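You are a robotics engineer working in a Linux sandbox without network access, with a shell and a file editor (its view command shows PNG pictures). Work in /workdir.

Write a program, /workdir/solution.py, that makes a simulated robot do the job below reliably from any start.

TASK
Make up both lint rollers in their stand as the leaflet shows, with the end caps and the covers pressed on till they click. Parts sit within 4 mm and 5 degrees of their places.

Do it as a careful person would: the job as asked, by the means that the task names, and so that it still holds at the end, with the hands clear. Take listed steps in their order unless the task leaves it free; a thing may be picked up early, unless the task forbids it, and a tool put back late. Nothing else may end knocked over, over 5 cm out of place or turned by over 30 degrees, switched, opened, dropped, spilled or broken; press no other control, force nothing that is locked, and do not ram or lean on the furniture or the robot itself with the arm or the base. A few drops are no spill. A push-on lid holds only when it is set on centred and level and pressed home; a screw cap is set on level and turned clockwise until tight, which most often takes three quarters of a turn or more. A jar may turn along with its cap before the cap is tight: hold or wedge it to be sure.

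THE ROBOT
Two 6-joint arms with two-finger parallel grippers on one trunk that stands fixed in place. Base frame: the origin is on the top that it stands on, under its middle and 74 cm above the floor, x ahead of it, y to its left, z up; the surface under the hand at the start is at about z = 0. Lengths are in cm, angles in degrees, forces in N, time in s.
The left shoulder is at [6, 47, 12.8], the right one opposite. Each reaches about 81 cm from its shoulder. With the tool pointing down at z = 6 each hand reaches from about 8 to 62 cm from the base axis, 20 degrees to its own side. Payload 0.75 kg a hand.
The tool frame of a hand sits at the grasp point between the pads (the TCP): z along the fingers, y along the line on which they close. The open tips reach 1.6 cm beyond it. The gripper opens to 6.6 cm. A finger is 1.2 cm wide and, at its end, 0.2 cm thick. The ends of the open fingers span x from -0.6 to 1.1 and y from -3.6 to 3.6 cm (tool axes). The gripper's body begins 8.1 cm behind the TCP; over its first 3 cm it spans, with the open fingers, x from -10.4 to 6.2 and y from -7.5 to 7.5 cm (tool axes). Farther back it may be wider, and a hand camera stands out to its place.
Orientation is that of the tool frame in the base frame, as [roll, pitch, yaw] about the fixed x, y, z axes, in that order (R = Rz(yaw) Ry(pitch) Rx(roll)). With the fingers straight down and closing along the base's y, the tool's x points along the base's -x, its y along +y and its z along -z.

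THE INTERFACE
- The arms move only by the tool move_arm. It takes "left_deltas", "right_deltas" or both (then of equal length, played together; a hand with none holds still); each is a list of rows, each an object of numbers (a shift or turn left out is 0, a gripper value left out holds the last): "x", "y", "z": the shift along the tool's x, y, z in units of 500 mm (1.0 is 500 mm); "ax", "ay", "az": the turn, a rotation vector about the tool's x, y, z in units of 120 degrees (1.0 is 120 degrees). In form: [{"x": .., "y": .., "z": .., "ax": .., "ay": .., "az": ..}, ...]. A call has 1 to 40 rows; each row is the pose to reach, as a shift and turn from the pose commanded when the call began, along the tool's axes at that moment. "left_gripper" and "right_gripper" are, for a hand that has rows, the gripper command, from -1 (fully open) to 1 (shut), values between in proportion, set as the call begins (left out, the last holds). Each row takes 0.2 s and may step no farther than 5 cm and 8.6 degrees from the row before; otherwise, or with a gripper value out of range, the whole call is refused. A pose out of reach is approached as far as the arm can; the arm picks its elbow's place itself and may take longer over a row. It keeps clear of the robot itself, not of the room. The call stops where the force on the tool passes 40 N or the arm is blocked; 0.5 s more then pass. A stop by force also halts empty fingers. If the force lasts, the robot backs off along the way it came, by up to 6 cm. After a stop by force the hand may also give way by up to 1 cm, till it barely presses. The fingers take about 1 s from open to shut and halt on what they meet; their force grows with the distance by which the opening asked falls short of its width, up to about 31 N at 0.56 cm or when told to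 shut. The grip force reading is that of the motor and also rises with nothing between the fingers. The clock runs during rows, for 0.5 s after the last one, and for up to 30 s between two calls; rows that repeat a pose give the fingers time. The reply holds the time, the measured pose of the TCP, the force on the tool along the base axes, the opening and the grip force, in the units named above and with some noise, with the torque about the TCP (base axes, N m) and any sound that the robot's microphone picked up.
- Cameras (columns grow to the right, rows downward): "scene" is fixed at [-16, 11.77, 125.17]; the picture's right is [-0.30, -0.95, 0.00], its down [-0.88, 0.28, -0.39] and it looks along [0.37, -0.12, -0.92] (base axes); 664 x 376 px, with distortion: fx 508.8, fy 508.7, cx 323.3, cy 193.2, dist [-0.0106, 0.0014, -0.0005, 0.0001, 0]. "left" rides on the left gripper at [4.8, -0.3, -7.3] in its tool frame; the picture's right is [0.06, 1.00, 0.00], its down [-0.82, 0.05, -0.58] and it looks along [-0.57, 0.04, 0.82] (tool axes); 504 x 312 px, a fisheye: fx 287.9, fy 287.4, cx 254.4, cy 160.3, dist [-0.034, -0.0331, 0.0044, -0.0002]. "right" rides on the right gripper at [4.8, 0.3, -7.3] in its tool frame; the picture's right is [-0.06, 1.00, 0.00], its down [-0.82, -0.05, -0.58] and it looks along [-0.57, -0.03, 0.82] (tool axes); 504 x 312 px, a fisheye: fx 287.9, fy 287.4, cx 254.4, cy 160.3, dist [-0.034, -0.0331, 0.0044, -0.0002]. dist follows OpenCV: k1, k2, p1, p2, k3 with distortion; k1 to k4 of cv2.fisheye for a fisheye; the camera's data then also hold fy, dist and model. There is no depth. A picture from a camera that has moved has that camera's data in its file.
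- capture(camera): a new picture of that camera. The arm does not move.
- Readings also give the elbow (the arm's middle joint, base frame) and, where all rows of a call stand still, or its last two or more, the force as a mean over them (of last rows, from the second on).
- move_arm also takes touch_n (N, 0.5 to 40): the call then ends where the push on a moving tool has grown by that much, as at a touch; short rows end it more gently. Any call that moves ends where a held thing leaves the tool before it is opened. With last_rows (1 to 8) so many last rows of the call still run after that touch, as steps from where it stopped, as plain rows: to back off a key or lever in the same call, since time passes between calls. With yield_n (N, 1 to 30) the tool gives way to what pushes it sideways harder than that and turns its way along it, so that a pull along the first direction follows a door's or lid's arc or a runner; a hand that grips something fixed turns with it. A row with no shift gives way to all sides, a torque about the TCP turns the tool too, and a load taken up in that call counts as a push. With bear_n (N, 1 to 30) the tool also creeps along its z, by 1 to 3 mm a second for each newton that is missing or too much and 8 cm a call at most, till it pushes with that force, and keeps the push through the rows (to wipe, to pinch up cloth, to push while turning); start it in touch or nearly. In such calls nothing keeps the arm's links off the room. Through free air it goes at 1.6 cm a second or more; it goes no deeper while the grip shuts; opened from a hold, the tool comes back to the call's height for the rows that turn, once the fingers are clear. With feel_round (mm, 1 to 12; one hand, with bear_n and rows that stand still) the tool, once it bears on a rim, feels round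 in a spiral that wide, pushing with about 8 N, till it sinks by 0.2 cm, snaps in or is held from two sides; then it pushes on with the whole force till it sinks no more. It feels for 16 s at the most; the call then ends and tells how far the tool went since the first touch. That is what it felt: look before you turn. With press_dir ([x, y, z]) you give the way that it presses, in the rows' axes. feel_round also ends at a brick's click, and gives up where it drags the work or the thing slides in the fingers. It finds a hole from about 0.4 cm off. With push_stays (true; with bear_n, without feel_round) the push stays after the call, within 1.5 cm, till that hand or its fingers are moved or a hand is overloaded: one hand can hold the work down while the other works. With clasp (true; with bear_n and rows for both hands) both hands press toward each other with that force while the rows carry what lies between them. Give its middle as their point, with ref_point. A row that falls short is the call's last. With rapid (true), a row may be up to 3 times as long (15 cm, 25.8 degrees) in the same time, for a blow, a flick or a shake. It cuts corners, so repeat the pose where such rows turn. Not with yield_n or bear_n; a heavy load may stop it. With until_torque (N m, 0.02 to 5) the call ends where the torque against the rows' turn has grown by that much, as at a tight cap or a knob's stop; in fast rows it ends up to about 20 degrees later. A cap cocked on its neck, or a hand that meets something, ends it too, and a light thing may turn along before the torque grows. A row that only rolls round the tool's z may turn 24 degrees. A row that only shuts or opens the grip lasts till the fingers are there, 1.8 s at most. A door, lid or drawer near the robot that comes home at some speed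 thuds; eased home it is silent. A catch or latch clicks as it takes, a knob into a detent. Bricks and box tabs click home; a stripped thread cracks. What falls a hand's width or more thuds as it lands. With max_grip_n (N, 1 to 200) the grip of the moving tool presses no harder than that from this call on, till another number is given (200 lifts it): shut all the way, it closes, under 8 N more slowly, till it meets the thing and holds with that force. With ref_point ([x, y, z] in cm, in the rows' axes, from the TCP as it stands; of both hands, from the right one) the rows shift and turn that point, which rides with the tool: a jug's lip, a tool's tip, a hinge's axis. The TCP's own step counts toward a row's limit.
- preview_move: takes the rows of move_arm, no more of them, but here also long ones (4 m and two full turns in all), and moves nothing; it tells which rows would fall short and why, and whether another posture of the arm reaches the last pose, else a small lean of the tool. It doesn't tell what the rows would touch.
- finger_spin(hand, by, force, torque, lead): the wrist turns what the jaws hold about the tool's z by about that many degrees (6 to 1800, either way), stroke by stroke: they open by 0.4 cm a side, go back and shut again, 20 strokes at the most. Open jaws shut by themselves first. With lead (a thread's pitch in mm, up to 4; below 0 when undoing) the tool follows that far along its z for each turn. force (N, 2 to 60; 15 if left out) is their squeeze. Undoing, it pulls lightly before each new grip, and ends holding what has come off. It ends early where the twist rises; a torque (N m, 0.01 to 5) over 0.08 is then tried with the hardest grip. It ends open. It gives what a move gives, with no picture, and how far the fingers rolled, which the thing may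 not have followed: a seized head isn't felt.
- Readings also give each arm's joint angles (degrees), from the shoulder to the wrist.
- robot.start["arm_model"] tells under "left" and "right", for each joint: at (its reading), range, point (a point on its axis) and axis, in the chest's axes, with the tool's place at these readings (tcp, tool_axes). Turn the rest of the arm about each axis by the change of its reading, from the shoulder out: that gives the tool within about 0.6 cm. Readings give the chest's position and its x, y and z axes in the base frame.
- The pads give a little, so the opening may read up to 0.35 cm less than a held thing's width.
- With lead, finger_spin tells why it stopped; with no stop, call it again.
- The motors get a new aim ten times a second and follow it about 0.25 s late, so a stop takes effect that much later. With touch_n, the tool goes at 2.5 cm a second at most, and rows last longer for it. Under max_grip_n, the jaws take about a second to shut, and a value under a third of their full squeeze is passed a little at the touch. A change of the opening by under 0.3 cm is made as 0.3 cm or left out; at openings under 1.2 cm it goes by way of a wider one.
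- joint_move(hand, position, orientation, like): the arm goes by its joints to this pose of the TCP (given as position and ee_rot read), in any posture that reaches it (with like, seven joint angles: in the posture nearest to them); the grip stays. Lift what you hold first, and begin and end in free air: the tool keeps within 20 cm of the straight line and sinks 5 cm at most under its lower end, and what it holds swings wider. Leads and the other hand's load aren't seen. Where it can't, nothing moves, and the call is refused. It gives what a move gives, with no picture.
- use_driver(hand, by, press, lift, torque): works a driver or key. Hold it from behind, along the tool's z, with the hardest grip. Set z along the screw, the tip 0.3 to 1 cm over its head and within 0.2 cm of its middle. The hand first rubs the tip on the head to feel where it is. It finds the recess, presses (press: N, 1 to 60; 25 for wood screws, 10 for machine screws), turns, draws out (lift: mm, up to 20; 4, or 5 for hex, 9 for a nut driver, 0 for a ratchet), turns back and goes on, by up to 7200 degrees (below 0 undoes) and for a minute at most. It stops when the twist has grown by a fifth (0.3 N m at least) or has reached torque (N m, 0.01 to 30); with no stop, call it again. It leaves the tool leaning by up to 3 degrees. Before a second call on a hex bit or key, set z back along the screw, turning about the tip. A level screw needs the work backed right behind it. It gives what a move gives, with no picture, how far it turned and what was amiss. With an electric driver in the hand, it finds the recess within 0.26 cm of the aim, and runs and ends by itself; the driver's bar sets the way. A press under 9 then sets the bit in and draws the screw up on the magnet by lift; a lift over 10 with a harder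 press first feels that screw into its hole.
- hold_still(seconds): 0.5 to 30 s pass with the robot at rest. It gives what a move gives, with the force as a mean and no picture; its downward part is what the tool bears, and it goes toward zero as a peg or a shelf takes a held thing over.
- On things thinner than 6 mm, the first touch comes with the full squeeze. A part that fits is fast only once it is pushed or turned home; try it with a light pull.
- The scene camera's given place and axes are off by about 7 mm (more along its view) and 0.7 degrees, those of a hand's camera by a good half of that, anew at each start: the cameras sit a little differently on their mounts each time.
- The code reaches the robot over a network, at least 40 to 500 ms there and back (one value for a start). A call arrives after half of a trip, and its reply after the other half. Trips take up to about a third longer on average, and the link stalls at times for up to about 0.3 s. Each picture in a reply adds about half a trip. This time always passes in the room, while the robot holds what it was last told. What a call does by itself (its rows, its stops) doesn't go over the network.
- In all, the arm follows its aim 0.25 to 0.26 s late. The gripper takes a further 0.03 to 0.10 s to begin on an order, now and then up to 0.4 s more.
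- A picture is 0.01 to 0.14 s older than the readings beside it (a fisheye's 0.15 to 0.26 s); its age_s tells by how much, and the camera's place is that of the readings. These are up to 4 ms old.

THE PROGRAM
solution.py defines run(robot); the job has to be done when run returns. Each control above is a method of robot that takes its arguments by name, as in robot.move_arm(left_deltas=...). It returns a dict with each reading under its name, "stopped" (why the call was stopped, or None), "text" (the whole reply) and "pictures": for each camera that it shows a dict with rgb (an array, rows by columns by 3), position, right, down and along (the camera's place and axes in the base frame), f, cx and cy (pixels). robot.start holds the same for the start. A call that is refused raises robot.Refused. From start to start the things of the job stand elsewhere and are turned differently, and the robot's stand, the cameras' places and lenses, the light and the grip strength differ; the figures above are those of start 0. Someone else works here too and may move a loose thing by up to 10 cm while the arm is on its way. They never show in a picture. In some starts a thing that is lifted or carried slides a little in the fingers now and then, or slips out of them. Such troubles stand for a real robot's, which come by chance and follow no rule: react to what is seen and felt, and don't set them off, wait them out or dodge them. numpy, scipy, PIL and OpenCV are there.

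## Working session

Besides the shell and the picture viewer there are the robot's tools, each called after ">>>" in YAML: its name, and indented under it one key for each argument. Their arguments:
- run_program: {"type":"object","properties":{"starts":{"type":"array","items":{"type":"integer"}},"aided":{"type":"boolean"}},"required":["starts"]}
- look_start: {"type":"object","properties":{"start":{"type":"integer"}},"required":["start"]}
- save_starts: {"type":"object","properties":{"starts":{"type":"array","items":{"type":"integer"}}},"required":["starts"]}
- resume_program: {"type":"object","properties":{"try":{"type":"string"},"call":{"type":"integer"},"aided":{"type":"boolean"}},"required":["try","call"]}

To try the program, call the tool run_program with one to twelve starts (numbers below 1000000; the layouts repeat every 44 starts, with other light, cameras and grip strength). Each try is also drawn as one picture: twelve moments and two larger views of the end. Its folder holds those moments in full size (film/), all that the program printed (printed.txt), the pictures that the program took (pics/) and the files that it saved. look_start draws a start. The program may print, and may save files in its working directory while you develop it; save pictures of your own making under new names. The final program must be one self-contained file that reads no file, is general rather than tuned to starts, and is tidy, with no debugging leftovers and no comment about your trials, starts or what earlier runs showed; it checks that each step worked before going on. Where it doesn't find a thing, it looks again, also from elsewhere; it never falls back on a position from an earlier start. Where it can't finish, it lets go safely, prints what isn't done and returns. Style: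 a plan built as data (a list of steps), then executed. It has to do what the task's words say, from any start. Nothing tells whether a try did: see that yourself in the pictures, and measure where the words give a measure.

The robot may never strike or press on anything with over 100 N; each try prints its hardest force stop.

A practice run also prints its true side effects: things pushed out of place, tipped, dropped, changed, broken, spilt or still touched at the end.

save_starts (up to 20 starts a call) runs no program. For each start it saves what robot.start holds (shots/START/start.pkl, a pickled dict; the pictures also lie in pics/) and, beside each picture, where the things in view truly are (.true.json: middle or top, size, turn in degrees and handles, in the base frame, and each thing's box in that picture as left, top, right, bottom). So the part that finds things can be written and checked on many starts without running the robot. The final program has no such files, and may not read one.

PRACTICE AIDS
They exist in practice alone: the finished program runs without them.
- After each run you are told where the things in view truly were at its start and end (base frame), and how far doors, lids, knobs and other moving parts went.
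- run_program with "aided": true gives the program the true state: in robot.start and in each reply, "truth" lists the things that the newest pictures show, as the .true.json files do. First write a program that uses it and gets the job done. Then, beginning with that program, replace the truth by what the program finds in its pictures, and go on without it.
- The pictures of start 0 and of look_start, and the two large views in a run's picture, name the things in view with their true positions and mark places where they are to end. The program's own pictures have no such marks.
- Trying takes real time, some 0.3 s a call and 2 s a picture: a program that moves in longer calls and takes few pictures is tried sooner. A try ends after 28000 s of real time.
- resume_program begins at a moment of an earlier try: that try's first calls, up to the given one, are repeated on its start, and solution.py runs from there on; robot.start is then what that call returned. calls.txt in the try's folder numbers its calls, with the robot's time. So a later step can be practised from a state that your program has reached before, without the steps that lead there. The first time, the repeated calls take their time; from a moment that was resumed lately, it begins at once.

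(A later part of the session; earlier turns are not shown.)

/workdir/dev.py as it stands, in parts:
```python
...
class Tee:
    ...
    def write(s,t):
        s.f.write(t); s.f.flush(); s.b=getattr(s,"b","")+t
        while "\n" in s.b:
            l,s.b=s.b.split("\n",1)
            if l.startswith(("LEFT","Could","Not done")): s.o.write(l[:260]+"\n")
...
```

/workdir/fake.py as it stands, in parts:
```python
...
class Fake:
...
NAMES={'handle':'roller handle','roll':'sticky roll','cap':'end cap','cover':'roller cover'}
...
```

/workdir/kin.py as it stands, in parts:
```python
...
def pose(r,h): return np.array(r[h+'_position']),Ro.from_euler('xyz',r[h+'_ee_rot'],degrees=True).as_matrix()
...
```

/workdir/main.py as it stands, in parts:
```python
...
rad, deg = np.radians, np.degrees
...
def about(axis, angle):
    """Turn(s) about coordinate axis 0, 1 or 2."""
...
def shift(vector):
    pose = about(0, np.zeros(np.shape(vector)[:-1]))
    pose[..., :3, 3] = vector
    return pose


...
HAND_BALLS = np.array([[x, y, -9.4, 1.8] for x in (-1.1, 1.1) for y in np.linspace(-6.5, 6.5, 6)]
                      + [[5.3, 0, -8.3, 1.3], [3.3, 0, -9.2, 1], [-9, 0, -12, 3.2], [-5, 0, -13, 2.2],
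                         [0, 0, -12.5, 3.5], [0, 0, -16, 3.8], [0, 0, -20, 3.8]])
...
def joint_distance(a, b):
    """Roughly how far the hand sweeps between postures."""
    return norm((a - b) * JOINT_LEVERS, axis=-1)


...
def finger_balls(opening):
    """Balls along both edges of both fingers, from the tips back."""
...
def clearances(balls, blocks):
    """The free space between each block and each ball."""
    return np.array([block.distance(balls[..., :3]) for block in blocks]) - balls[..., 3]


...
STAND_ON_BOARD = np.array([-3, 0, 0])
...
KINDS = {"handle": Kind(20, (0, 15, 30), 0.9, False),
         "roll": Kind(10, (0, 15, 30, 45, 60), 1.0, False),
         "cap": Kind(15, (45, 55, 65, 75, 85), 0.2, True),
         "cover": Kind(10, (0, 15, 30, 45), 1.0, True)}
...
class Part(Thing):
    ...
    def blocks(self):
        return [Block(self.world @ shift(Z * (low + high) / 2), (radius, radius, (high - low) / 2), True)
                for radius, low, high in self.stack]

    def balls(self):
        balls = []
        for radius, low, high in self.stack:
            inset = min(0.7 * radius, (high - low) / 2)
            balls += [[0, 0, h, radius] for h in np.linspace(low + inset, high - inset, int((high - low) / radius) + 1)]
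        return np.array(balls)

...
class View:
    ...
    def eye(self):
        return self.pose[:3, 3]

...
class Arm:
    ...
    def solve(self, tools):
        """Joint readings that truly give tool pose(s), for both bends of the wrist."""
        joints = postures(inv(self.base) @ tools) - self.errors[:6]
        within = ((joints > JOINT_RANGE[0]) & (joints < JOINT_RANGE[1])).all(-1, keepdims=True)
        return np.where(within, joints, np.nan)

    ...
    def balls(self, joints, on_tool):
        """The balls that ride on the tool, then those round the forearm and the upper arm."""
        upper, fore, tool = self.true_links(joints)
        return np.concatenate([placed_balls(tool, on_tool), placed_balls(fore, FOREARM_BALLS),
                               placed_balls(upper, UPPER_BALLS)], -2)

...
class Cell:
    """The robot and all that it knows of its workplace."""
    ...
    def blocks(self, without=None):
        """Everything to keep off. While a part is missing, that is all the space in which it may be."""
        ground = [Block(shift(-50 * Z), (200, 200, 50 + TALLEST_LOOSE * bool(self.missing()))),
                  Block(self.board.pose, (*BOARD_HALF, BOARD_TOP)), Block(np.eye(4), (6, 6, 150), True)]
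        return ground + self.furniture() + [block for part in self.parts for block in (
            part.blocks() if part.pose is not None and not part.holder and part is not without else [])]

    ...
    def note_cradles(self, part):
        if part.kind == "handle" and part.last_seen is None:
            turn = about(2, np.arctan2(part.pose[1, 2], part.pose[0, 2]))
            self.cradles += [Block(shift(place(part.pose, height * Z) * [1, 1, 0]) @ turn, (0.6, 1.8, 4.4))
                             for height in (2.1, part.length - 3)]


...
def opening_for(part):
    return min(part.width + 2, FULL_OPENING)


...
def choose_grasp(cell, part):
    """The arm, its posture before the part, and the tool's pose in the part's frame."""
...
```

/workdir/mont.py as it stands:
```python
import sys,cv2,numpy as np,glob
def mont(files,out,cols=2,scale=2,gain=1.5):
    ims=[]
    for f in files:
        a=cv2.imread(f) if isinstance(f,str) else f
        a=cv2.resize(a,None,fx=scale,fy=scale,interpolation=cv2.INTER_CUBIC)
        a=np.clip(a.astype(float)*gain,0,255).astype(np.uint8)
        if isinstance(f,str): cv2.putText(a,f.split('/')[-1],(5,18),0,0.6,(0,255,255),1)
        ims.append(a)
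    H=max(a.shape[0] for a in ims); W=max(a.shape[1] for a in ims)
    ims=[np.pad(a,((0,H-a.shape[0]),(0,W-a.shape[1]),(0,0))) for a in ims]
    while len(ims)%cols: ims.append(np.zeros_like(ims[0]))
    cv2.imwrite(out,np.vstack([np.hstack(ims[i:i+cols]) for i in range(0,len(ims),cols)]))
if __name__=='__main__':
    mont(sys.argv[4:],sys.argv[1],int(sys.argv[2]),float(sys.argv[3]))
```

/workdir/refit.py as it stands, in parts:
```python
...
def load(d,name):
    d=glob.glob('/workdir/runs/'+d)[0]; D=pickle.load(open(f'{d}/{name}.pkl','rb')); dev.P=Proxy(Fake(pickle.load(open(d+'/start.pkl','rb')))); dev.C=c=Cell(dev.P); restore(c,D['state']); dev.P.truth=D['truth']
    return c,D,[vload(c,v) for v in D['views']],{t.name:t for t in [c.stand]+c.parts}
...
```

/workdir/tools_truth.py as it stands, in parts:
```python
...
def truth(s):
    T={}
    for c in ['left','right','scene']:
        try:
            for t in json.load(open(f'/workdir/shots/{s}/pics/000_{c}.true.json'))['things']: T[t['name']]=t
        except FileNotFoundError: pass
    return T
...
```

```bash
cd /workdir && cat tools_truth.py fake.py | head -70; python3 - <<'E'
import json
d=json.load(open('shots/15/pics/000_scene.true.json'))
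for t in (d if isinstance(d,list) else d.get('things',d)): print(t)
E
```

```text
import json,pickle,numpy as np,glob
def truth(s):
    T={}
    for c in ['left','right','scene']:
        try:
            for t in json.load(open(f'/workdir/shots/{s}/pics/000_{c}.true.json'))['things']: T[t['name']]=t
        except FileNotFoundError: pass
    return T
def start(s): return pickle.load(open(f'/workdir/shots/{s}/start.pkl','rb'))
import warnings; warnings.simplefilter('ignore')
from main import *
from tools_truth import *
import time,sys,os
from mont import mont
np.set_printoptions(precision=2,suppress=True,linewidth=200)
class Fake:
    Refused=RuntimeError
    def __init__(s,n): s.start=start(n) if isinstance(n,int) else n
RUNS={int(d.split('start')[1]):d for d in sorted(glob.glob('runs/009*')+glob.glob('runs/010*')) if os.path.exists(d+'/log.pkl')}
def mkview(c,e):
    for a in c.arms: a.joints,a.reading,a.opening=e['states'][a.side]
    v=View(e['pic'],[a for a in c.arms if a.side==e['side']][0]); v.tag=e['tag']; return v
def draw(v,matches=(),things=(),k=2):
    im=cv2.resize(np.clip(v.rgb*1.3,0,255).astype(np.uint8)[...,::-1],None,fx=k,fy=k,interpolation=cv2.INTER_CUBIC)
    def dot(u,col): cv2.circle(im,(int((u[0]+.5)*k),int((u[1]+.5)*k)),1,col,-1)
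    for t in list(things)+[m.thing for m in matches if m.view is v]:
        for s in t.shapes:
            for u in v.project(place(t.pose_in(v),v.outline(t,s)[0])): dot(u,(0,255,255))
    for m in matches:
        if m.view is v:
            for u,e in zip(v.project(place(m.thing.pose_in(v),m.points)),m.errors()): dot(u,(0,255,0) if abs(e)<1 else (0,0,255))
    return im
NAMES={'handle':'roller handle','roll':'sticky roll','cap':'end cap','cover':'roller cover'}
def loadrun(n):
    L=pickle.load(open(RUNS[n]+'/log.pkl','rb')); c=Cell(Fake(L['start'])); e,c.board.pose,c.stand.pose=pickle.load(open(f'my/cal{n}.pkl','rb'))
    for a,x in zip(c.arms,e): a.errors=x
    V=[mkview(c,e) for e in L['log'][1:]]; T=truth(n); W=c.board.pose@shift(-np.array(T['lint roller board']['centre'])*[1,1,0])
    for p in c.parts: p.t=T[p.name.split()[0]+' '+NAMES[p.kind]]; p.c=place(W,p.t['centre'])
    return c,V
def sample(v,P):
    u=v.project(P); ok=v.framed(u)&~v.behind_arms(P); return v.colours(u[None])[0][ok]
{'name': 'large roller handle', 'centre': [27.3, 25.9, 4.2], 'size': [5.3, 5.3, 20.6], 'yaw': -90.0, 'tilt': 90, 'foot_top_z': [1.4, 7.0], 'box': [185, 128, 220, 216]}
{'name': 'large sticky roll', 'centre': [22.2, -16.6, 5.8], 'size': [4.2, 4.2, 10.0], 'yaw': -26.0, 'tilt': 0, 'foot_top_z': [0.8, 10.8], 'box': [385, 206, 413, 241]}
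{'name': 'small roller handle', 'centre': [26.3, 15.9, 4.2], 'size': [4.3, 4.3, 18.6], 'yaw': -90.0, 'tilt': 90, 'foot_top_z': [1.9, 6.5], 'box': [234, 142, 261, 224]}
{'name': 'small sticky roll', 'centre': [5.9, -20.9, 1.6], 'size': [3.2, 3.2, 8.0], 'yaw': 87.0, 'tilt': 90, 'foot_top_z': [-0.6, 3.8], 'box': [395, 289, 418, 334]}
{'name': 'large end cap', 'centre': [37.7, -10.4, 1.6], 'size': [3.6, 3.6, 1.6], 'yaw': 149.0, 'tilt': 0, 'foot_top_z': [0.8, 2.4], 'box': [368, 152, 385, 169]}
{'name': 'large roller cover', 'centre': [45.3, -17.7, 2.6], 'size': [5.3, 5.3, 13.0], 'yaw': 0.0, 'tilt': 90, 'foot_top_z': [-0.7, 5.9], 'box': [383, 118, 436, 149]}
{'name': 'small end cap', 'centre': [42.6, 17.1, 1.6], 'size': [2.6, 2.6, 1.6], 'yaw': -132.0, 'tilt': 0, 'foot_top_z': [0.8, 2.4], 'box': [255, 115, 267, 128]}
{'name': 'small roller cover', 'centre': [36.3, -33.3, 2.9], 'size': [4.3, 4.3, 11.0], 'yaw': -126.0, 'tilt': 90, 'foot_top_z': [0.4, 5.5], 'box': [455, 187, 460, 198]}
{'name': 'lint roller stand', 'centre': [24.5, -1.0, 3.3], 'size': [20.0, 10.0, 4.9], 'yaw': -90.0, 'tilt': 0, 'foot_top_z': [0.8, 5.7], 'box': [276, 180, 372, 236]}
{'name': 'lint roller board', 'centre': [27.5, -1.0, 2.2], 'size': [72.0, 32.0, 4.4], 'yaw': -90.0, 'tilt': 0, 'foot_top_z': [0.0, 4.4], 'box': [146, 108, 494, 299]}
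{'name': 'lint roller leaflet', 'centre': [57.0, -1.0, 13.3], 'size': [42.0, 19.3, 26.5], 'yaw': -90.0, 'tilt': 0, 'foot_top_z': [0.0, 26.5], 'box': [254, -3, 468, 132]}
```

```bash
cd /workdir && tail -22 runs/017_start15/log.txt | cut -c1-200; grep -n "small cap\|small handle" runs/017_start15/log.txt | tail -14 | cut -c1-200; ls runs/017_start15/pics | tail -20
```

```text
  #483 slide press_home [0. 0. 0.] left [-0.06  0.01  0.  ] 0.2 deg F [ 2.6  2.2 11.3] w 0.0
  #484 slide press_home [0. 0. 0.] left [0.03 0.04 0.05] 0.2 deg F [-0.2  1.1 15.1] w 0.0
  #485 move_arm TEXT ['heard: snap']
  #485 slide press_home [0. 0. 0.] left [ 0.02 -0.02  0.09] 0.1 deg F [-0.7 -1.9 18.1] w 0.0
  #487 slide reach [0.03 0.   4.06] left [-0.05 -0.07  0.45] 0.1 deg F [ -7.  -12.9  -9.1] w 0.0
  #495 fit small cap 0.71 moved 0.23 cm 1.1 deg true [25.5, -5.3, 20.5] tilt 2 (#495) err [ 0.04 -0.02 -0.09] mis [ 0.39 -0.09  1.21]
  #495 fit small handle 0.71 moved 0.29 cm 0.1 deg true [25.3, -5.6, 11.3] tilt 2 (#495) err [ 0.02 -0.05 -0.1 ] mis [ 0.29 -0.07  0.14]
  #495 fit small roll 0.35 moved 0.53 cm 1.7 deg true [25.4, -5.5, 15.6] tilt 178 (#495) err [0.08 0.04 0.  ] mis [0.13 0.11 1.75]
== #495 t=674 begin set the large cover in its place
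Could not set the large cover in its place: there is no way to grip the large cover.
== #496 t=676 begin set the large cover in its place
Could not set the large cover in its place: there is no way to grip the large cover.
== #497 t=678 begin set the large cover in its place
Could not set the large cover in its place: there is no way to grip the large cover.
== #498 t=680 begin set the large cover in its place
Could not set the large cover in its place: there is no way to grip the large cover.
== #499 t=682 begin set the large cover in its place
Could not set the large cover in its place: there is no way to grip the large cover.
== #500 t=684 begin set the large cover in its place
Could not set the large cover in its place: there is no way to grip the large cover.
== #501 t=685 end
LEFT ['set the large cover in its place', 'press the large cover on till it clicks', 'set the small cover in its place', 'press the small cover on till it clicks', 'draw the hands back'] RETRIES [('se
47:  #196 fit small handle 0.83 moved 0.43 cm 0.6 deg true [25.4, -5.8, 18.1] tilt 0 (#196) err [-0.    0.03 -0.05] mis [0.29 6.78 0.14]
64:  #221 fit small handle 0.59 moved 0.04 cm 0.3 deg true [25.1, -5.8, 11.3] tilt 0 (#221) err [ 0.03 -0.07  0.04] mis [0.09 0.07 0.29]
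112:  #313 fit small handle 0.72 moved 0.16 cm 0.1 deg true [25.1, -5.8, 11.3] tilt 0 (#313) err [ 0.08  0.02 -0.17] mis [ 0.09 -0.14  0.14]
135:  #341 fit small handle 0.66 moved 0.26 cm 1.0 deg true [25.1, -5.8, 11.3] tilt 0 (#341) err [ 0.23  0.04 -0.12] mis [ 0.4  -0.09  1.01]
183:== #421 t=575 begin set the small cap in its place
185:  #428 fit small cap 0.74 moved 0.30 cm 2.8 deg true [42.6, 17.1, 1.6] tilt 0 (#428) err [ 0.08  0.16 -0.21] mis 
188:  #432 fit small cap 0.75 moved 0.09 cm 0.4 deg true [42.6, 17.1, 1.6] tilt 0 (#432) err [ 0.09  0.15 -0.11] mis 
192:  #450 fit small cap 0.68 moved 0.50 cm 4.1 deg true [24.7, -5.7, 24.7] tilt 2 (#450) err [-0.02  0.03  0.01] mis [0.52 4.25 3.87]
193:  #450 fit small handle 0.70 moved 0.15 cm 0.2 deg true [25.1, -5.8, 11.3] tilt 0 (#450) err [ 0.1  -0.08 -0.14] mis [ 0.14 -0.11  0.19]
206:  #468 fit small cap 0.84 moved 0.58 cm 0.2 deg true [25.4, -5.3, 20.6] tilt 2 (#468) err [ 0.03 -0.07  0.04] mis [0.11 0.29 0.38]
207:  #468 fit small handle 0.63 moved 0.52 cm 0.3 deg true [25.3, -5.6, 11.3] tilt 2 (#468) err [ 0.11  0.13 -0.25] mis [ 0.5  -0.22  0.3 ]
209:== #468 t=638 begin press the small cap on till it clicks
222:  #495 fit small cap 0.71 moved 0.23 cm 1.1 deg true [25.5, -5.3, 20.5] tilt 2 (#495) err [ 0.04 -0.02 -0.09] mis [ 0.39 -0.09  1.21]
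223:  #495 fit small handle 0.71 moved 0.29 cm 0.1 deg true [25.3, -5.6, 11.3] tilt 2 (#495) err [ 0.02 -0.05 -0.1 ] mis [ 0.29 -0.07  0.14]
468_left.json
468_left.png
475_left.json
475_left.png
480_left.json
480_left.png
490_right.json
490_right.png
496_right.json
496_right.png
498_left.json
498_left.png
515_right.json
515_right.png
517_left.json
517_left.png
543_left.json
543_left.png
545_right.json
545_right.png
```

```bash
cd /workdir && cat > t10.py <<'E'
from fake import *
import main as M
def cell_from_truth(n,sign=1):
    c=Cell(Fake(n)); T=truth(n)
    c.board.pose=shift(np.array(T['lint roller board']['centre'])*[1,1,0])@about(2,rad(T['lint roller board']['yaw']+90)); c.stand.pose=c.board.pose@shift(STAND_ON_BOARD)
    for p in c.parts:
        t=T.get(p.name.split()[0]+' '+NAMES[p.kind])
        if t is None: print(n,p.name,'no truth'); p.pose=shift([0,200,0]); continue
        R=about(2,rad(t['yaw']))@about(0,-rad(t['tilt'])*(sign if p.kind=='cover' else 1))
        if p.kind=='roll' and t['tilt']>150: R=np.eye(4)
        p.pose=shift(t['centre'])@R@shift(-p.length/2*Z); p.t=t; c.note_cradles(p)
    return c,T
if __name__=='__main__':
  for n in range(44):
    for sign in (1,-1):
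        c,T=cell_from_truth(n,sign); out=[]
        if sign==1: lf=np.array(T['lint roller leaflet']['centre'])-T['lint roller board']['centre']; out.append('leaf %.1f %.1f %.0f'%(lf[0],lf[1],T['lint roller leaflet']['yaw']))
        for kind in KINDS:
            for p in c.parts:
                if p.kind!=kind: continue
                if (sign==1 or kind=='cover') and p.pose[1,3]<100:
                    try:
                        a,q,h=choose_grasp(c,p)[:3]; at=p.pose@h
                        b=a.balls(a.solve(at)[np.argmin(np.nan_to_num(joint_distance(a.solve(at),q),nan=1e9))],np.vstack([finger_balls(opening_for(p)),HAND_BALLS])); cl=clearances(b,c.blocks(p)).min()
                        if cl<0.35: out.append('%s %.2f'%(p.name,cl))
                    except Trouble as e: out.append('NO '+p.name+str(p.middle-c.board.pose[:3,3]))
                p.pose=p.seat; p.fitted=True
        if len(out)>(sign==1) or out and out[0]!='leaf 29.5 0.0 -90': print(n,sign,out)
E
time python3 t10.py
```

```text
1 1 ['leaf 29.5 0.0 -90', 'large cap 0.34', 'small cap 0.34']
3 1 ['leaf 29.5 0.0 -90', 'large cap 0.27', 'small cap 0.34']
4 1 ['leaf 29.8 1.5 -90', 'large cap 0.34', 'small cap 0.26']
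5 1 ['leaf 29.7 0.0 -90']
6 1 ['leaf 29.5 0.0 -90', 'large cap 0.34', 'small cap 0.34']
7 1 ['leaf 29.5 0.0 -90', 'large cover 0.33']
8 1 ['leaf 29.5 0.0 -90', 'large cap 0.34']Traceback (most recent call last):
  File "/workdir/t10.py", line 16, in <module>
    c,T=cell_from_truth(n,sign); out=[]
        ~~~~~~~~~~~~~~~^^^^^^^^
  File "/workdir/t10.py", line 5, in cell_from_truth
    c.board.pose=shift(np.array(T['lint roller board']['centre'])*[1,1,0])@about(2,rad(T['lint roller board']['yaw']+90)); c.stand.pose=c.board.pose@shift(STAND_ON_BOARD)
                                ~^^^^^^^^^^^^^^^^^^^^^
KeyError: 'lint roller board'

real	0m10.838s
user	0m10.836s
sys	0m0.144s
```

```bash
cd /workdir && python3 - <<'E'
from tools_truth import *
for n in range(44):
    T=truth(n); g=lambda k:np.array(T[k]['centre']) if k in T else np.full(3,np.nan)
    s=g('lint roller stand'); b=g('lint roller board'); l=g('lint roller leaflet')
    rel=lambda k:'%s/%s/%s'%(np.round(g(k)-s*[1,1,0]-[3,0,0],1).tolist(),int(T[k]['yaw']),T[k]['tilt']) if k in T else '?'
    print(n,s[:2],np.round((l-s)[:2]-[3,0],1),rel('large roller cover'),rel('small roller cover'),[ (k[:5]+k[-3:],rel(k)) for k in T if ('cap' in k and T[k]['tilt']>3) or ('sticky' in k and 3<T[k]['tilt']<177)])
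E
```

```text
0 [29.5 -1. ] [29.5  0. ] [13.7, -19.2, 3.4]/-165/90 [1.6, -24.6, 2.9]/168/90 []
1 [29.5 -1. ] [29.5  0. ] [9.9, 3.4, 3.4]/-57/90 [-15.8, -4.1, 2.9]/-135/90 []
2 [24.5 -1. ] [29.5  0. ] [7.0, -12.7, 3.4]/-96/90 [4.1, -35.0, 2.9]/133/90 []
3 [29.5 -1. ] [29.5  0. ] [13.3, 5.0, 3.4]/-45/90 [9.6, -23.8, 2.9]/151/90 []
4 [29.5 -6. ] [29.8  1.5] [11.7, -12.8, 3.4]/-110/90 [2.3, -35.8, 2.9]/-142/90 []
5 [29.5 -1. ] [29.7  0. ] [11.3, -14.2, 3.4]/176/90 [-13.7, -8.3, 2.9]/101/90 []
6 [29.5 -1. ] [29.5  0. ] [14.6, -20.1, 3.4]/-45/90 [7.7, -29.0, 2.9]/-165/90 []
7 [29.5  4. ] [29.5  0. ] [0.8, -17.0, 3.4]/21/90 [12.3, -25.5, 2.9]/156/90 []
8 [29.5 -6. ] [29.5  0. ] [1.0, -18.6, 3.4]/-119/90 [14.6, -22.3, 2.9]/-173/90 []
9 [24.5 -1. ] [29.5  0. ] [1.0, -16.1, 3.4]/-113/90 [-12.6, -6.8, 2.9]/158/90 []
10 [29.5  4. ] [nan nan] [7.7, -10.1, 3.4]/-152/90 [0.0, -25.6, 2.9]/176/90 []
11 [29.5 -1. ] [29.5  0. ] [9.6, -17.5, 3.4]/50/90 [-14.1, -9.8, 2.9]/170/90 [('largeoll', '[4.1, -44.0, 2.0]/3/90')]
12 [29.5 -1. ] [29.6  1.3] [8.5, -6.8, 3.4]/43/90 [-15.6, -15.3, 2.9]/135/90 [('largecap', '[16.4, 2.0, 1.5]/19/26')]
13 [29.5  9. ] [29.5  0. ] [9.9, -13.3, 3.4]/72/90 [7.9, -35.1, 2.9]/-80/90 []
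14 [29.5 -1. ] [29.5  0. ] [10.6, -13.6, 3.4]/24/90 [10.3, -34.1, 2.9]/162/90 []
15 [24.5 -1. ] [29.5  0. ] [17.8, -16.7, 2.6]/0/90 [8.8, -32.3, 2.9]/-126/90 [('smalloll', '[-21.6, -19.9, 1.6]/87/90')]
16 [29.5 -1. ] [29.5  0. ] [13.3, -12.8, 3.4]/39/90 [-6.3, -18.3, 2.9]/147/90 []
17 [24.5 -1. ] [29.5  0. ] [8.6, -20.3, 3.4]/-170/90 [-1.9, -27.0, 2.9]/-142/90 []
18 [nan nan] [nan nan] [nan, nan, nan]/-153/90 [nan, nan, nan]/163/90 [('smallcap', '[nan, nan, nan]/-153/32')]
19 [29.5 -1. ] [29.5  0. ] [9.7, 2.6, 3.4]/-132/90 [14.7, -28.6, 2.9]/-141/90 []
20 [29.5 -1. ] [29.5  0. ] [2.6, -19.1, 3.4]/-135/90 [14.3, -25.3, 2.9]/138/90 []
21 [29.5 -1. ] [29.5  0. ] [14.9, -10.8, 3.4]/95/90 [2.4, -29.3, 2.9]/175/90 []
22 [29.5 -6. ] [29.5  0. ] [14.1, -9.9, 3.4]/-161/90 [-1.4, -33.1, 2.9]/-112/90 [('largeoll', '[-23.0, -14.4, 2.1]/-91/90')]
23 [29.5 -1. ] [29.5  0. ] [3.8, -19.9, 3.4]/-26/90 [10.7, -32.7, 2.9]/-165/90 []
24 [29.5  9. ] [29.5 -2.2] [12.2, 10.0, 3.4]/88/90 [-6.1, -20.4, 2.9]/149/90 []
25 [29.5 -6. ] [29.5  0. ] [7.9, 9.4, 3.4]/145/90 [10.4, -32.9, 2.9]/153/90 []
26 [29.5 -1. ] [29.5  0. ] [6.7, -21.2, 3.4]/-150/90 [5.1, -34.3, 2.9]/-145/90 []
27 [29.5 -1. ] [29.5  0. ] [8.3, -13.8, 3.4]/-31/90 [-14.1, -13.7, 2.9]/-171/90 []
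28 [29.5 -1. ] [29.6 -1.1] [10.2, 8.0, 3.4]/69/90 [13.3, -22.8, 2.9]/-148/90 []
29 [29.5 -1. ] [29.5  0. ] [7.7, -13.0, 3.4]/94/90 [7.8, -26.1, 2.9]/-155/90 []
30 [29.5 -1. ] [29.5  0. ] [8.5, -16.6, 3.4]/-118/90 [8.0, -33.1, 2.9]/176/90 []
31 [29.5 -1. ] [29.5  0. ] [8.8, 7.0, 3.4]/-103/90 [-14.9, -14.7, 2.9]/-135/90 []
32 [29.5 -1. ] [29.5  0. ] [8.6, -16.1, 3.4]/-165/90 [-2.8, -14.4, 2.9]/-175/90 []
33 [29.5 -1. ] [29.5  0. ] [1.6, -20.4, 3.4]/125/90 [2.3, -32.8, 2.9]/147/90 []
34 [29.5 -1. ] [29.4 -0.2] [6.6, -12.5, 3.4]/-79/90 [-15.9, -23.5, 2.9]/167/90 []
35 [29.5 -1. ] [29.5  0. ] [8.2, -17.4, 3.4]/-81/90 [5.4, -33.9, 2.9]/154/90 [('smallcap', '[16.8, -4.4, 1.3]/73/27')]
36 [29.5 -1. ] [29.5  0. ] [11.1, -2.3, 3.4]/4/90 [14.0, -25.0, 2.9]/156/90 []
37 [29.5 -1. ] [29.5  0. ] [11.8, -1.3, 3.4]/-135/90 [-2.3, -35.9, 2.9]/-96/90 []
38 [29.5 -1. ] [29.5  0. ] [6.1, -6.9, 3.4]/90/90 [-7.0, -23.1, 2.9]/-173/90 []
39 [29.5 -1. ] [29.5  0. ] [9.2, -16.3, 3.4]/138/90 [-0.8, -29.7, 2.9]/88/90 [('smalloll', '[-21.1, -27.4, 1.5]/89/90')]
40 [29.5 -1. ] [29.5  0. ] [10.3, -14.3, 3.4]/-16/90 [12.0, -23.4, 2.9]/61/90 [('smallcap', '[16.9, -10.4, 1.3]/-17/26')]
41 [29.5 -1. ] [29.5  0. ] [8.4, -4.8, 3.4]/-152/90 [15.2, -24.3, 2.9]/169/90 []
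42 [29.5 -6. ] [29.5  1.1] [7.8, -2.8, 3.4]/62/90 [13.1, -27.2, 2.9]/146/90 []
43 [29.5 -1. ] [29.5  0. ] [9.2, -3.7, 3.4]/-47/90 [-9.1, -17.8, 2.9]/-166/90 [('smallcap', '[16.7, -4.2, 1.3]/127/28')]
```

```bash
cd /workdir && python3 - <<'E'
s=open('t10.py').read()
s=s.replace("""    c.board.pose=shift(np.array(T['lint roller board']['centre'])*[1,1,0])@about(2,rad(T['lint roller board']['yaw']+90));""","""    b=np.array(T['lint roller board']['centre']) if 'lint roller board' in T else np.array(T['lint roller stand']['centre'])+[3,0,0]
    c.board.pose=shift(b*[1,1,0]);""")
s=s.replace("""        if sign==1: lf=np.array(T['lint roller leaflet']['centre'])-T['lint roller board']['centre']; out.append('leaf %.1f %.1f %.0f'%(lf[0],lf[1],T['lint roller leaflet']['yaw']))\n""","")
s=s.replace("cl<0.35","cl<0.22").replace("if len(out)>(sign==1) or out and out[0]!='leaf 29.5 0.0 -90':","if out:").replace("print(n,p.name,'no truth'); ","")
open('t10.py','w').write(s)
E
time python3 t10.py
```

```text
15 1 ['NO large cover[ 17.8 -16.7   2.6]']
15 -1 ['NO large cover[ 17.8 -16.7   2.6]']Traceback (most recent call last):
  File "/workdir/t10.py", line 17, in <module>
    c,T=cell_from_truth(n,sign); out=[]
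        ~~~~~~~~~~~~~~~^^^^^^^^
  File "/workdir/t10.py", line 5, in cell_from_truth
    b=np.array(T['lint roller board']['centre']) if 'lint roller board' in T else np.array(T['lint roller stand']['centre'])+[3,0,0]
                                                                                           ~^^^^^^^^^^^^^^^^^^^^^
KeyError: 'lint roller stand'

real	0m20.121s
user	0m20.042s
sys	0m0.127s
```

```bash
cd /workdir && sed -n '/#427 fit large roll/,/#450 fit large cap/p' runs/017_start0/log.txt | cut -c1-150; sed -n '/#450 fit small roll/,/#468 fit small cap/p' runs/017_start15/log.txt | cut -c1-150;  sed -n '/#508 fit small roll/,/#523 fit small cap/p' runs/017_start0/log.txt | cut -c1-150; sed -n '/#550 fit small roll/,/#637 fit large cover/p' runs/017_start0/log.txt | grep slide | cut -c1-130
```

```text
  #427 fit large roll 0.86 moved 0.10 cm 0.3 deg true [30.2, 3.8, 16.6] tilt 0 (#427) err [-0.01 -0.03 -0.06] mis [0.09 0.1  0.3 ]
  #428 slide reach [ 0.14  0.09 -2.2 ] left [-0.09 -0.23  0.14] 0.7 deg F [  5.7 -12.    5.5] w 3.5
  #429 slide reach [-0.09 -0.23  0.14] left [ 0.05 -0.07  0.12] 0.2 deg F [ 4.1 -7.3  2.7] w 3.5
  #430 slide lower [ 0.03 -0.04 -0.4 ] left [ 0.01  0.06 -0.19] 0.4 deg F [ 4.4 -7.7  5.1] w 3.5
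  #431 slide lower [ 0.02  0.02 -0.4 ] left [-0.02 -0.01  0.1 ] 0.3 deg F [ 3.5 -4.3  4.3] w 3.5
  #432 slide lower [-0.01 -0.   -0.4 ] left [ 0.03  0.05 -0.1 ] 0.2 deg F [-1.7  2.1  0.9] w 3.5
  #433 slide lower [ 0.02  0.03 -0.4 ] left [ 0.07 -0.03  0.1 ] 0.5 deg F [-0.8 -0.3  3. ] w 3.5
  #434 slide lower [ 0.05 -0.01 -0.35] left [-0.09  0.03 -0.28] 0.2 deg F [ 1.7 -2.7  4.7] w 3.5
  #435 slide lower [-0.03  0.01 -0.28] left [-0.06  0.1  -0.17] 0.5 deg F [ 4.6 -9.   9.6] w 3.5
  #436 slide lower [-0.05  0.06 -0.17] left [ 0.05 -0.05 -0.19] 0.6 deg F [ 5.  -8.3  9.8] w 3.5
  #437 slide lower [ 0.01 -0.01 -0.19] left [ 0.06 -0.04 -0.19] 0.2 deg F [-3.7  9.3  1.6] w 3.5
  #438 slide lower [ 0.04 -0.02 -0.19] left [ 0.    0.   -0.18] 0.2 deg F [-4.3  8.5  1. ] w 3.5
  #439 slide lower [ 0.02 -0.01 -0.18] left [-0.04  0.03 -0.18] 0.1 deg F [-3.8  4.9  3.4] w 3.5
  #440 slide lower [-0.02  0.02 -0.18] left [-0.02  0.02 -0.13] 0.5 deg F [ 3.2 -7.7 18. ] w 3.5
  #441 slide lower [-0.02  0.02 -0.13] left [-0.01 -0.01 -0.09] 0.3 deg F [-2.6  4.7  7.7] w 3.5
  #443 slide let_go [-1.82  2.31  6.35] left [0.01 0.16 0.86] 1.4 deg F [-0.9 -0.9 -5.3] w 5.6
  #450 fit large cap 0.75 moved 0.68 cm 1.3 deg true [30.7, 4.2, 22.6] tilt 2 (#450) err [-0.04  0.    0.06] mis [0.24 0.18 0.52]
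  #450 fit small roll 0.88 moved 0.18 cm 0.4 deg true [25.2, -5.9, 15.6] tilt 180 (#450) err [ 0.05  0.02 -0.1 ] mis [0.07 0.04 0.23]
  #451 slide reach [ 0.52 -0.12 -2.25] left [-0.03 -0.08  0.46] 0.9 deg F [  3.8 -17.7   4.9] w 2.52
  #452 slide reach [-0.03 -0.08  0.46] left [-0.02  0.11 -0.23] 0.4 deg F [-0.8  0.4 -5.1] w 2.52
  #453 slide lower [-0.01  0.07 -0.4 ] left [-0.02  0.05  0.02] 0.1 deg F [  3.2 -16.5   5.1] w 2.52
  #454 slide lower [-0.02  0.05 -0.4 ] left [-0.02 -0.07  0.12] 0.2 deg F [  4.1 -18.4   4.8] w 2.52
  #455 slide lower [-0.02 -0.02 -0.4 ] left [-0.05  0.02 -0.19] 0.2 deg F [  3.9 -16.2   5.2] w 2.52
  #456 slide lower [-0.03  0.   -0.4 ] left [-0.06 -0.09  0.07] 0.3 deg F [  4.9 -17.6   4.7] w 2.52
  #457 slide lower [-0.05 -0.05 -0.4 ] left [ 0.01 -0.06 -0.04] 0.2 deg F [  4.9 -15.5   4.8] w 2.52
  #458 slide lower [-0.01 -0.06 -0.22] left [-0.   -0.07 -0.21] 0.2 deg F [  4.1 -13.8   5.6] w 2.52
  #459 slide lower [-0.01 -0.07 -0.21] left [ 0.11  0.06 -0.19] 0.4 deg F [-0.9 10.1  0.8] w 2.52
  #460 slide lower [ 0.07  0.01 -0.19] left [-0.03  0.08 -0.12] 0.4 deg F [ 0.2 -6.1  8.6] w 2.52
  #462 slide let_go [-2.41  1.9   6.29] left [ 0.   -0.01  0.48] 0.7 deg F [ 0.6 -1.5 -4.5] w 4.62
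  #468 fit small cap 0.84 moved 0.58 cm 0.2 deg true [25.4, -5.3, 20.6] tilt 2 (#468) err [ 0.03 -0.07  0.04] mis [0.11 0.29 0.38]
  #508 fit small roll 0.73 moved 0.04 cm 0.2 deg true [30.0, -5.8, 15.6] tilt 0 (#508) err [ 0.08 -0.01 -0.06] mis [0.11 0.02 0.76]
  #509 slide reach [-0.26  0.03 -1.77] left [0.05 0.17 0.06] 0.8 deg F [9.1 8.7 4.6] w 2.52
  #510 slide lower [ 0.03  0.1  -0.41] left [ 0.07 -0.08  0.13] 0.3 deg F [8.  9.8 3.6] w 2.52
  #511 slide lower [ 0.06 -0.01 -0.4 ] left [ 0.07 -0.   -0.14] 0.5 deg F [ 8.2 10.4  3.3] w 2.52
  #512 slide lower [ 0.07 -0.   -0.4 ] left [-0.06 -0.03 -0.14] 0.4 deg F [2.7 2.4 2.3] w 2.52
  #513 slide lower [-0.01 -0.02 -0.4 ] left [-0.02  0.06  0.06] 0.4 deg F [-0.9  1.   3.9] w 2.52
  #514 slide lower [-0.01  0.03 -0.39] left [-0.01  0.02 -0.08] 0.4 deg F [1.7 0.5 5. ] w 2.52
  #516 slide let_go [ 1.13 -2.54  6.42] left [ 0.11 -0.27  0.42] 0.1 deg F [-0.4  0.3 -4.4] w 4.62
  #523 fit small cap 0.66 moved 0.09 cm 0.1 deg true [30.1, -5.8, 20.6] tilt 0 (#523) err [ 0.04 -0.04 -0.01] mis [ 0.4  -0.44  0.59]
  #560 slide reach [-1.09  0.32 -3.58] left [-0.14 -0.01 -0.1 ] 0.2 deg F [1.6 0.7 3.4] w 6.61
  #563 slide reach [-1.34  0.5  -3.38] left [0.02 0.13 0.27] 0.6 deg F [12.4  6.6 -2.2] w 6.61
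  #564 slide reach [0.02 0.13 0.27] left [0.03 0.01 0.09] 0.3 deg F [12.4  5.  -2.7] w 6.61
  #566 slide take [0. 0. 7.] left [-0.  -0.1  0.1] 0.3 deg F [ 1.2 -0.4 -5.9] w 5.15
  #581 slide reach [-0.14  0.72 -1.18] left [ 0.   -0.09 -0.16] 0.3 deg F [  0.1 -10.1  -2.5] w 5.1
  #582 slide lower [ 0.   -0.06 -0.4 ] left [ 0.07 -0.06  0.16] 0.4 deg F [ 0.9 -0.3  2.9] w 5.1
  #583 slide lower [ 0.05 -0.07 -0.4 ] left [ 0.01  0.05 -0.09] 0.2 deg F [-0.3  2.   4.2] w 5.1
  #584 slide lower [ 0.03  0.   -0.4 ] left [ 0.04 -0.01 -0.1 ] 0.2 deg F [-0.5  1.4  3.3] w 5.1
  #585 slide lower [ 0.04 -0.01 -0.4 ] left [0.02 0.01 0.01] 0.1 deg F [-0.9  0.4  3.7] w 5.1
  #586 slide lower [ 0.04 -0.   -0.4 ] left [-0.16  0.04 -0.13] 0.1 deg F [-0.9  0.2  3.5] w 5.1
  #587 slide lower [-0.08  0.02 -0.4 ] left [-0.11 -0.01  0.06] 0.2 deg F [0.8 0.7 4.1] w 5.1
  #588 slide lower [-0.09 -0.   -0.4 ] left [-0.   -0.02  0.09] 0.4 deg F [0.1 0.9 2.8] w 5.1
  #589 slide lower [-0.03 -0.02 -0.4 ] left [ 0.08 -0.02  0.04] 0.3 deg F [0.4 0.4 3. ] w 5.1
  #590 slide lower [ 0.04 -0.02 -0.4 ] left [ 0.05  0.01 -0.14] 0.6 deg F [-0.3  2.2  4.9] w 5.1
  #591 slide lower [ 0.05 -0.01 -0.4 ] left [ 0.04 -0.02 -0.32] 0.5 deg F [-1.3  1.6  7.1] w 5.1
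  #592 slide lower [ 0.04 -0.01 -0.32] left [-0.03 -0.04 -0.12] 0.2 deg F [-0.2  3.4  9.1] w 5.15
  #593 slide lower [ 0.   -0.03 -0.4 ] left [-0.04  0.01 -0.27] 0.4 deg F [-0.4  3.5  9.2] w 5.15
  #594 slide lower [-0.02 -0.   -0.27] left [0.02 0.05 0.7 ] 1.3 deg F [-0.4  0.7  3.1] w 5.15
  #595 slide lower [ 0.03  0.01 -1.  ] left [-0.06  0.03  0.05] 0.5 deg F [0.3 1.2 2.4] w 5.15
  #596 slide lower [-0.01  0.01 -1.  ] left [ 0.03 -0.08  0.11] 0.2 deg F [1.2 1.1 3.8] w 5.15
  #597 slide lower [ 0.03 -0.06 -1.  ] left [-0.   -0.05 -0.08] 0.1 deg F [0.1 0.8 3.4] w 5.15
  #598 slide lower [ 0.03 -0.06 -1.  ] left [0.04 0.09 0.05] 0.2 deg F [-0.6  1.3  3.1] w 5.15
  #599 slide lower [ 0.05  0.02 -1.  ] left [ 0.07 -0.04 -0.01] 0.4 deg F [-0.5  1.6  3.9] w 5.15
  #600 slide lower [ 0.08 -0.03 -1.  ] left [ 0.02 -0.02 -0.02] 0.1 deg F [-0.2  1.8  2.6] w 5.15
  #601 slide lower [ 0.06 -0.04 -1.  ] left [ 0.01  0.   -0.06] 0.2 deg F [-0.8  1.8  3.5] w 5.15
  #602 slide lower [ 0.04 -0.02 -1.  ] left [-0.01 -0.   -0.08] 0.3 deg F [-0.5  1.7  3.4] w 5.15
  #603 slide lower [ 0.02 -0.02 -0.91] left [-0.05 -0.04 -0.12] 0.2 deg F [0.5 0.3 4. ] w 5.12
  #605 slide let_go [-5.84 -3.3   2.02] left [-0.12  0.08  0.15] 0.3 deg F [ 0.9 10.1 -2.8] w 6.61
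  #620 slide reach [-0.01 -0.04 -2.26] left [-0.04  0.12  0.18] 0.8 deg F [  8.8 -15.8   7.8] w 0.0
  #621 slide press_home [-0.04  0.12 -0.32] left [ 0.17 -0.01  0.01] 0.3 deg F [  7.9 -14.5   7.9] w 0.0
  #622 slide press_home [ 0.17 -0.01 -0.39] left [-0.15 -0.02 -0.05] 0.4 deg F [ 2.3 -7.7  5.9] w 0.0
  #623 slide press_home [-0.15 -0.02 -0.45] left [ 0.05 -0.02 -0.44] 0.5 deg F [  7.4 -13.6   9.7] w 0.0
  #624 slide press_home [0. 0. 0.] left [ 0.07 -0.09  0.04] 0.2 deg F [  5.6 -12.9  12.1] w 0.0
  #625 slide press_home [0. 0. 0.] left [ 0.02 -0.06  0.01] 0.0 deg F [ 4.3 -8.3 13.5] w 0.0
  #626 slide press_home [0. 0. 0.] left [0.03 0.   0.02] 0.0 deg F [ 1.5 -3.5 12.5] w 0.0
  #627 slide press_home [0. 0. 0.] left [ 0.06 -0.01  0.11] 0.3 deg F [ 3.2 -9.1 22.6] w 0.0
  #629 slide reach [ 0.19 -0.26  3.76] left [-0.21  0.12  0.22] 0.4 deg F [ -6.7  14.  -10.8] w 0.0
```

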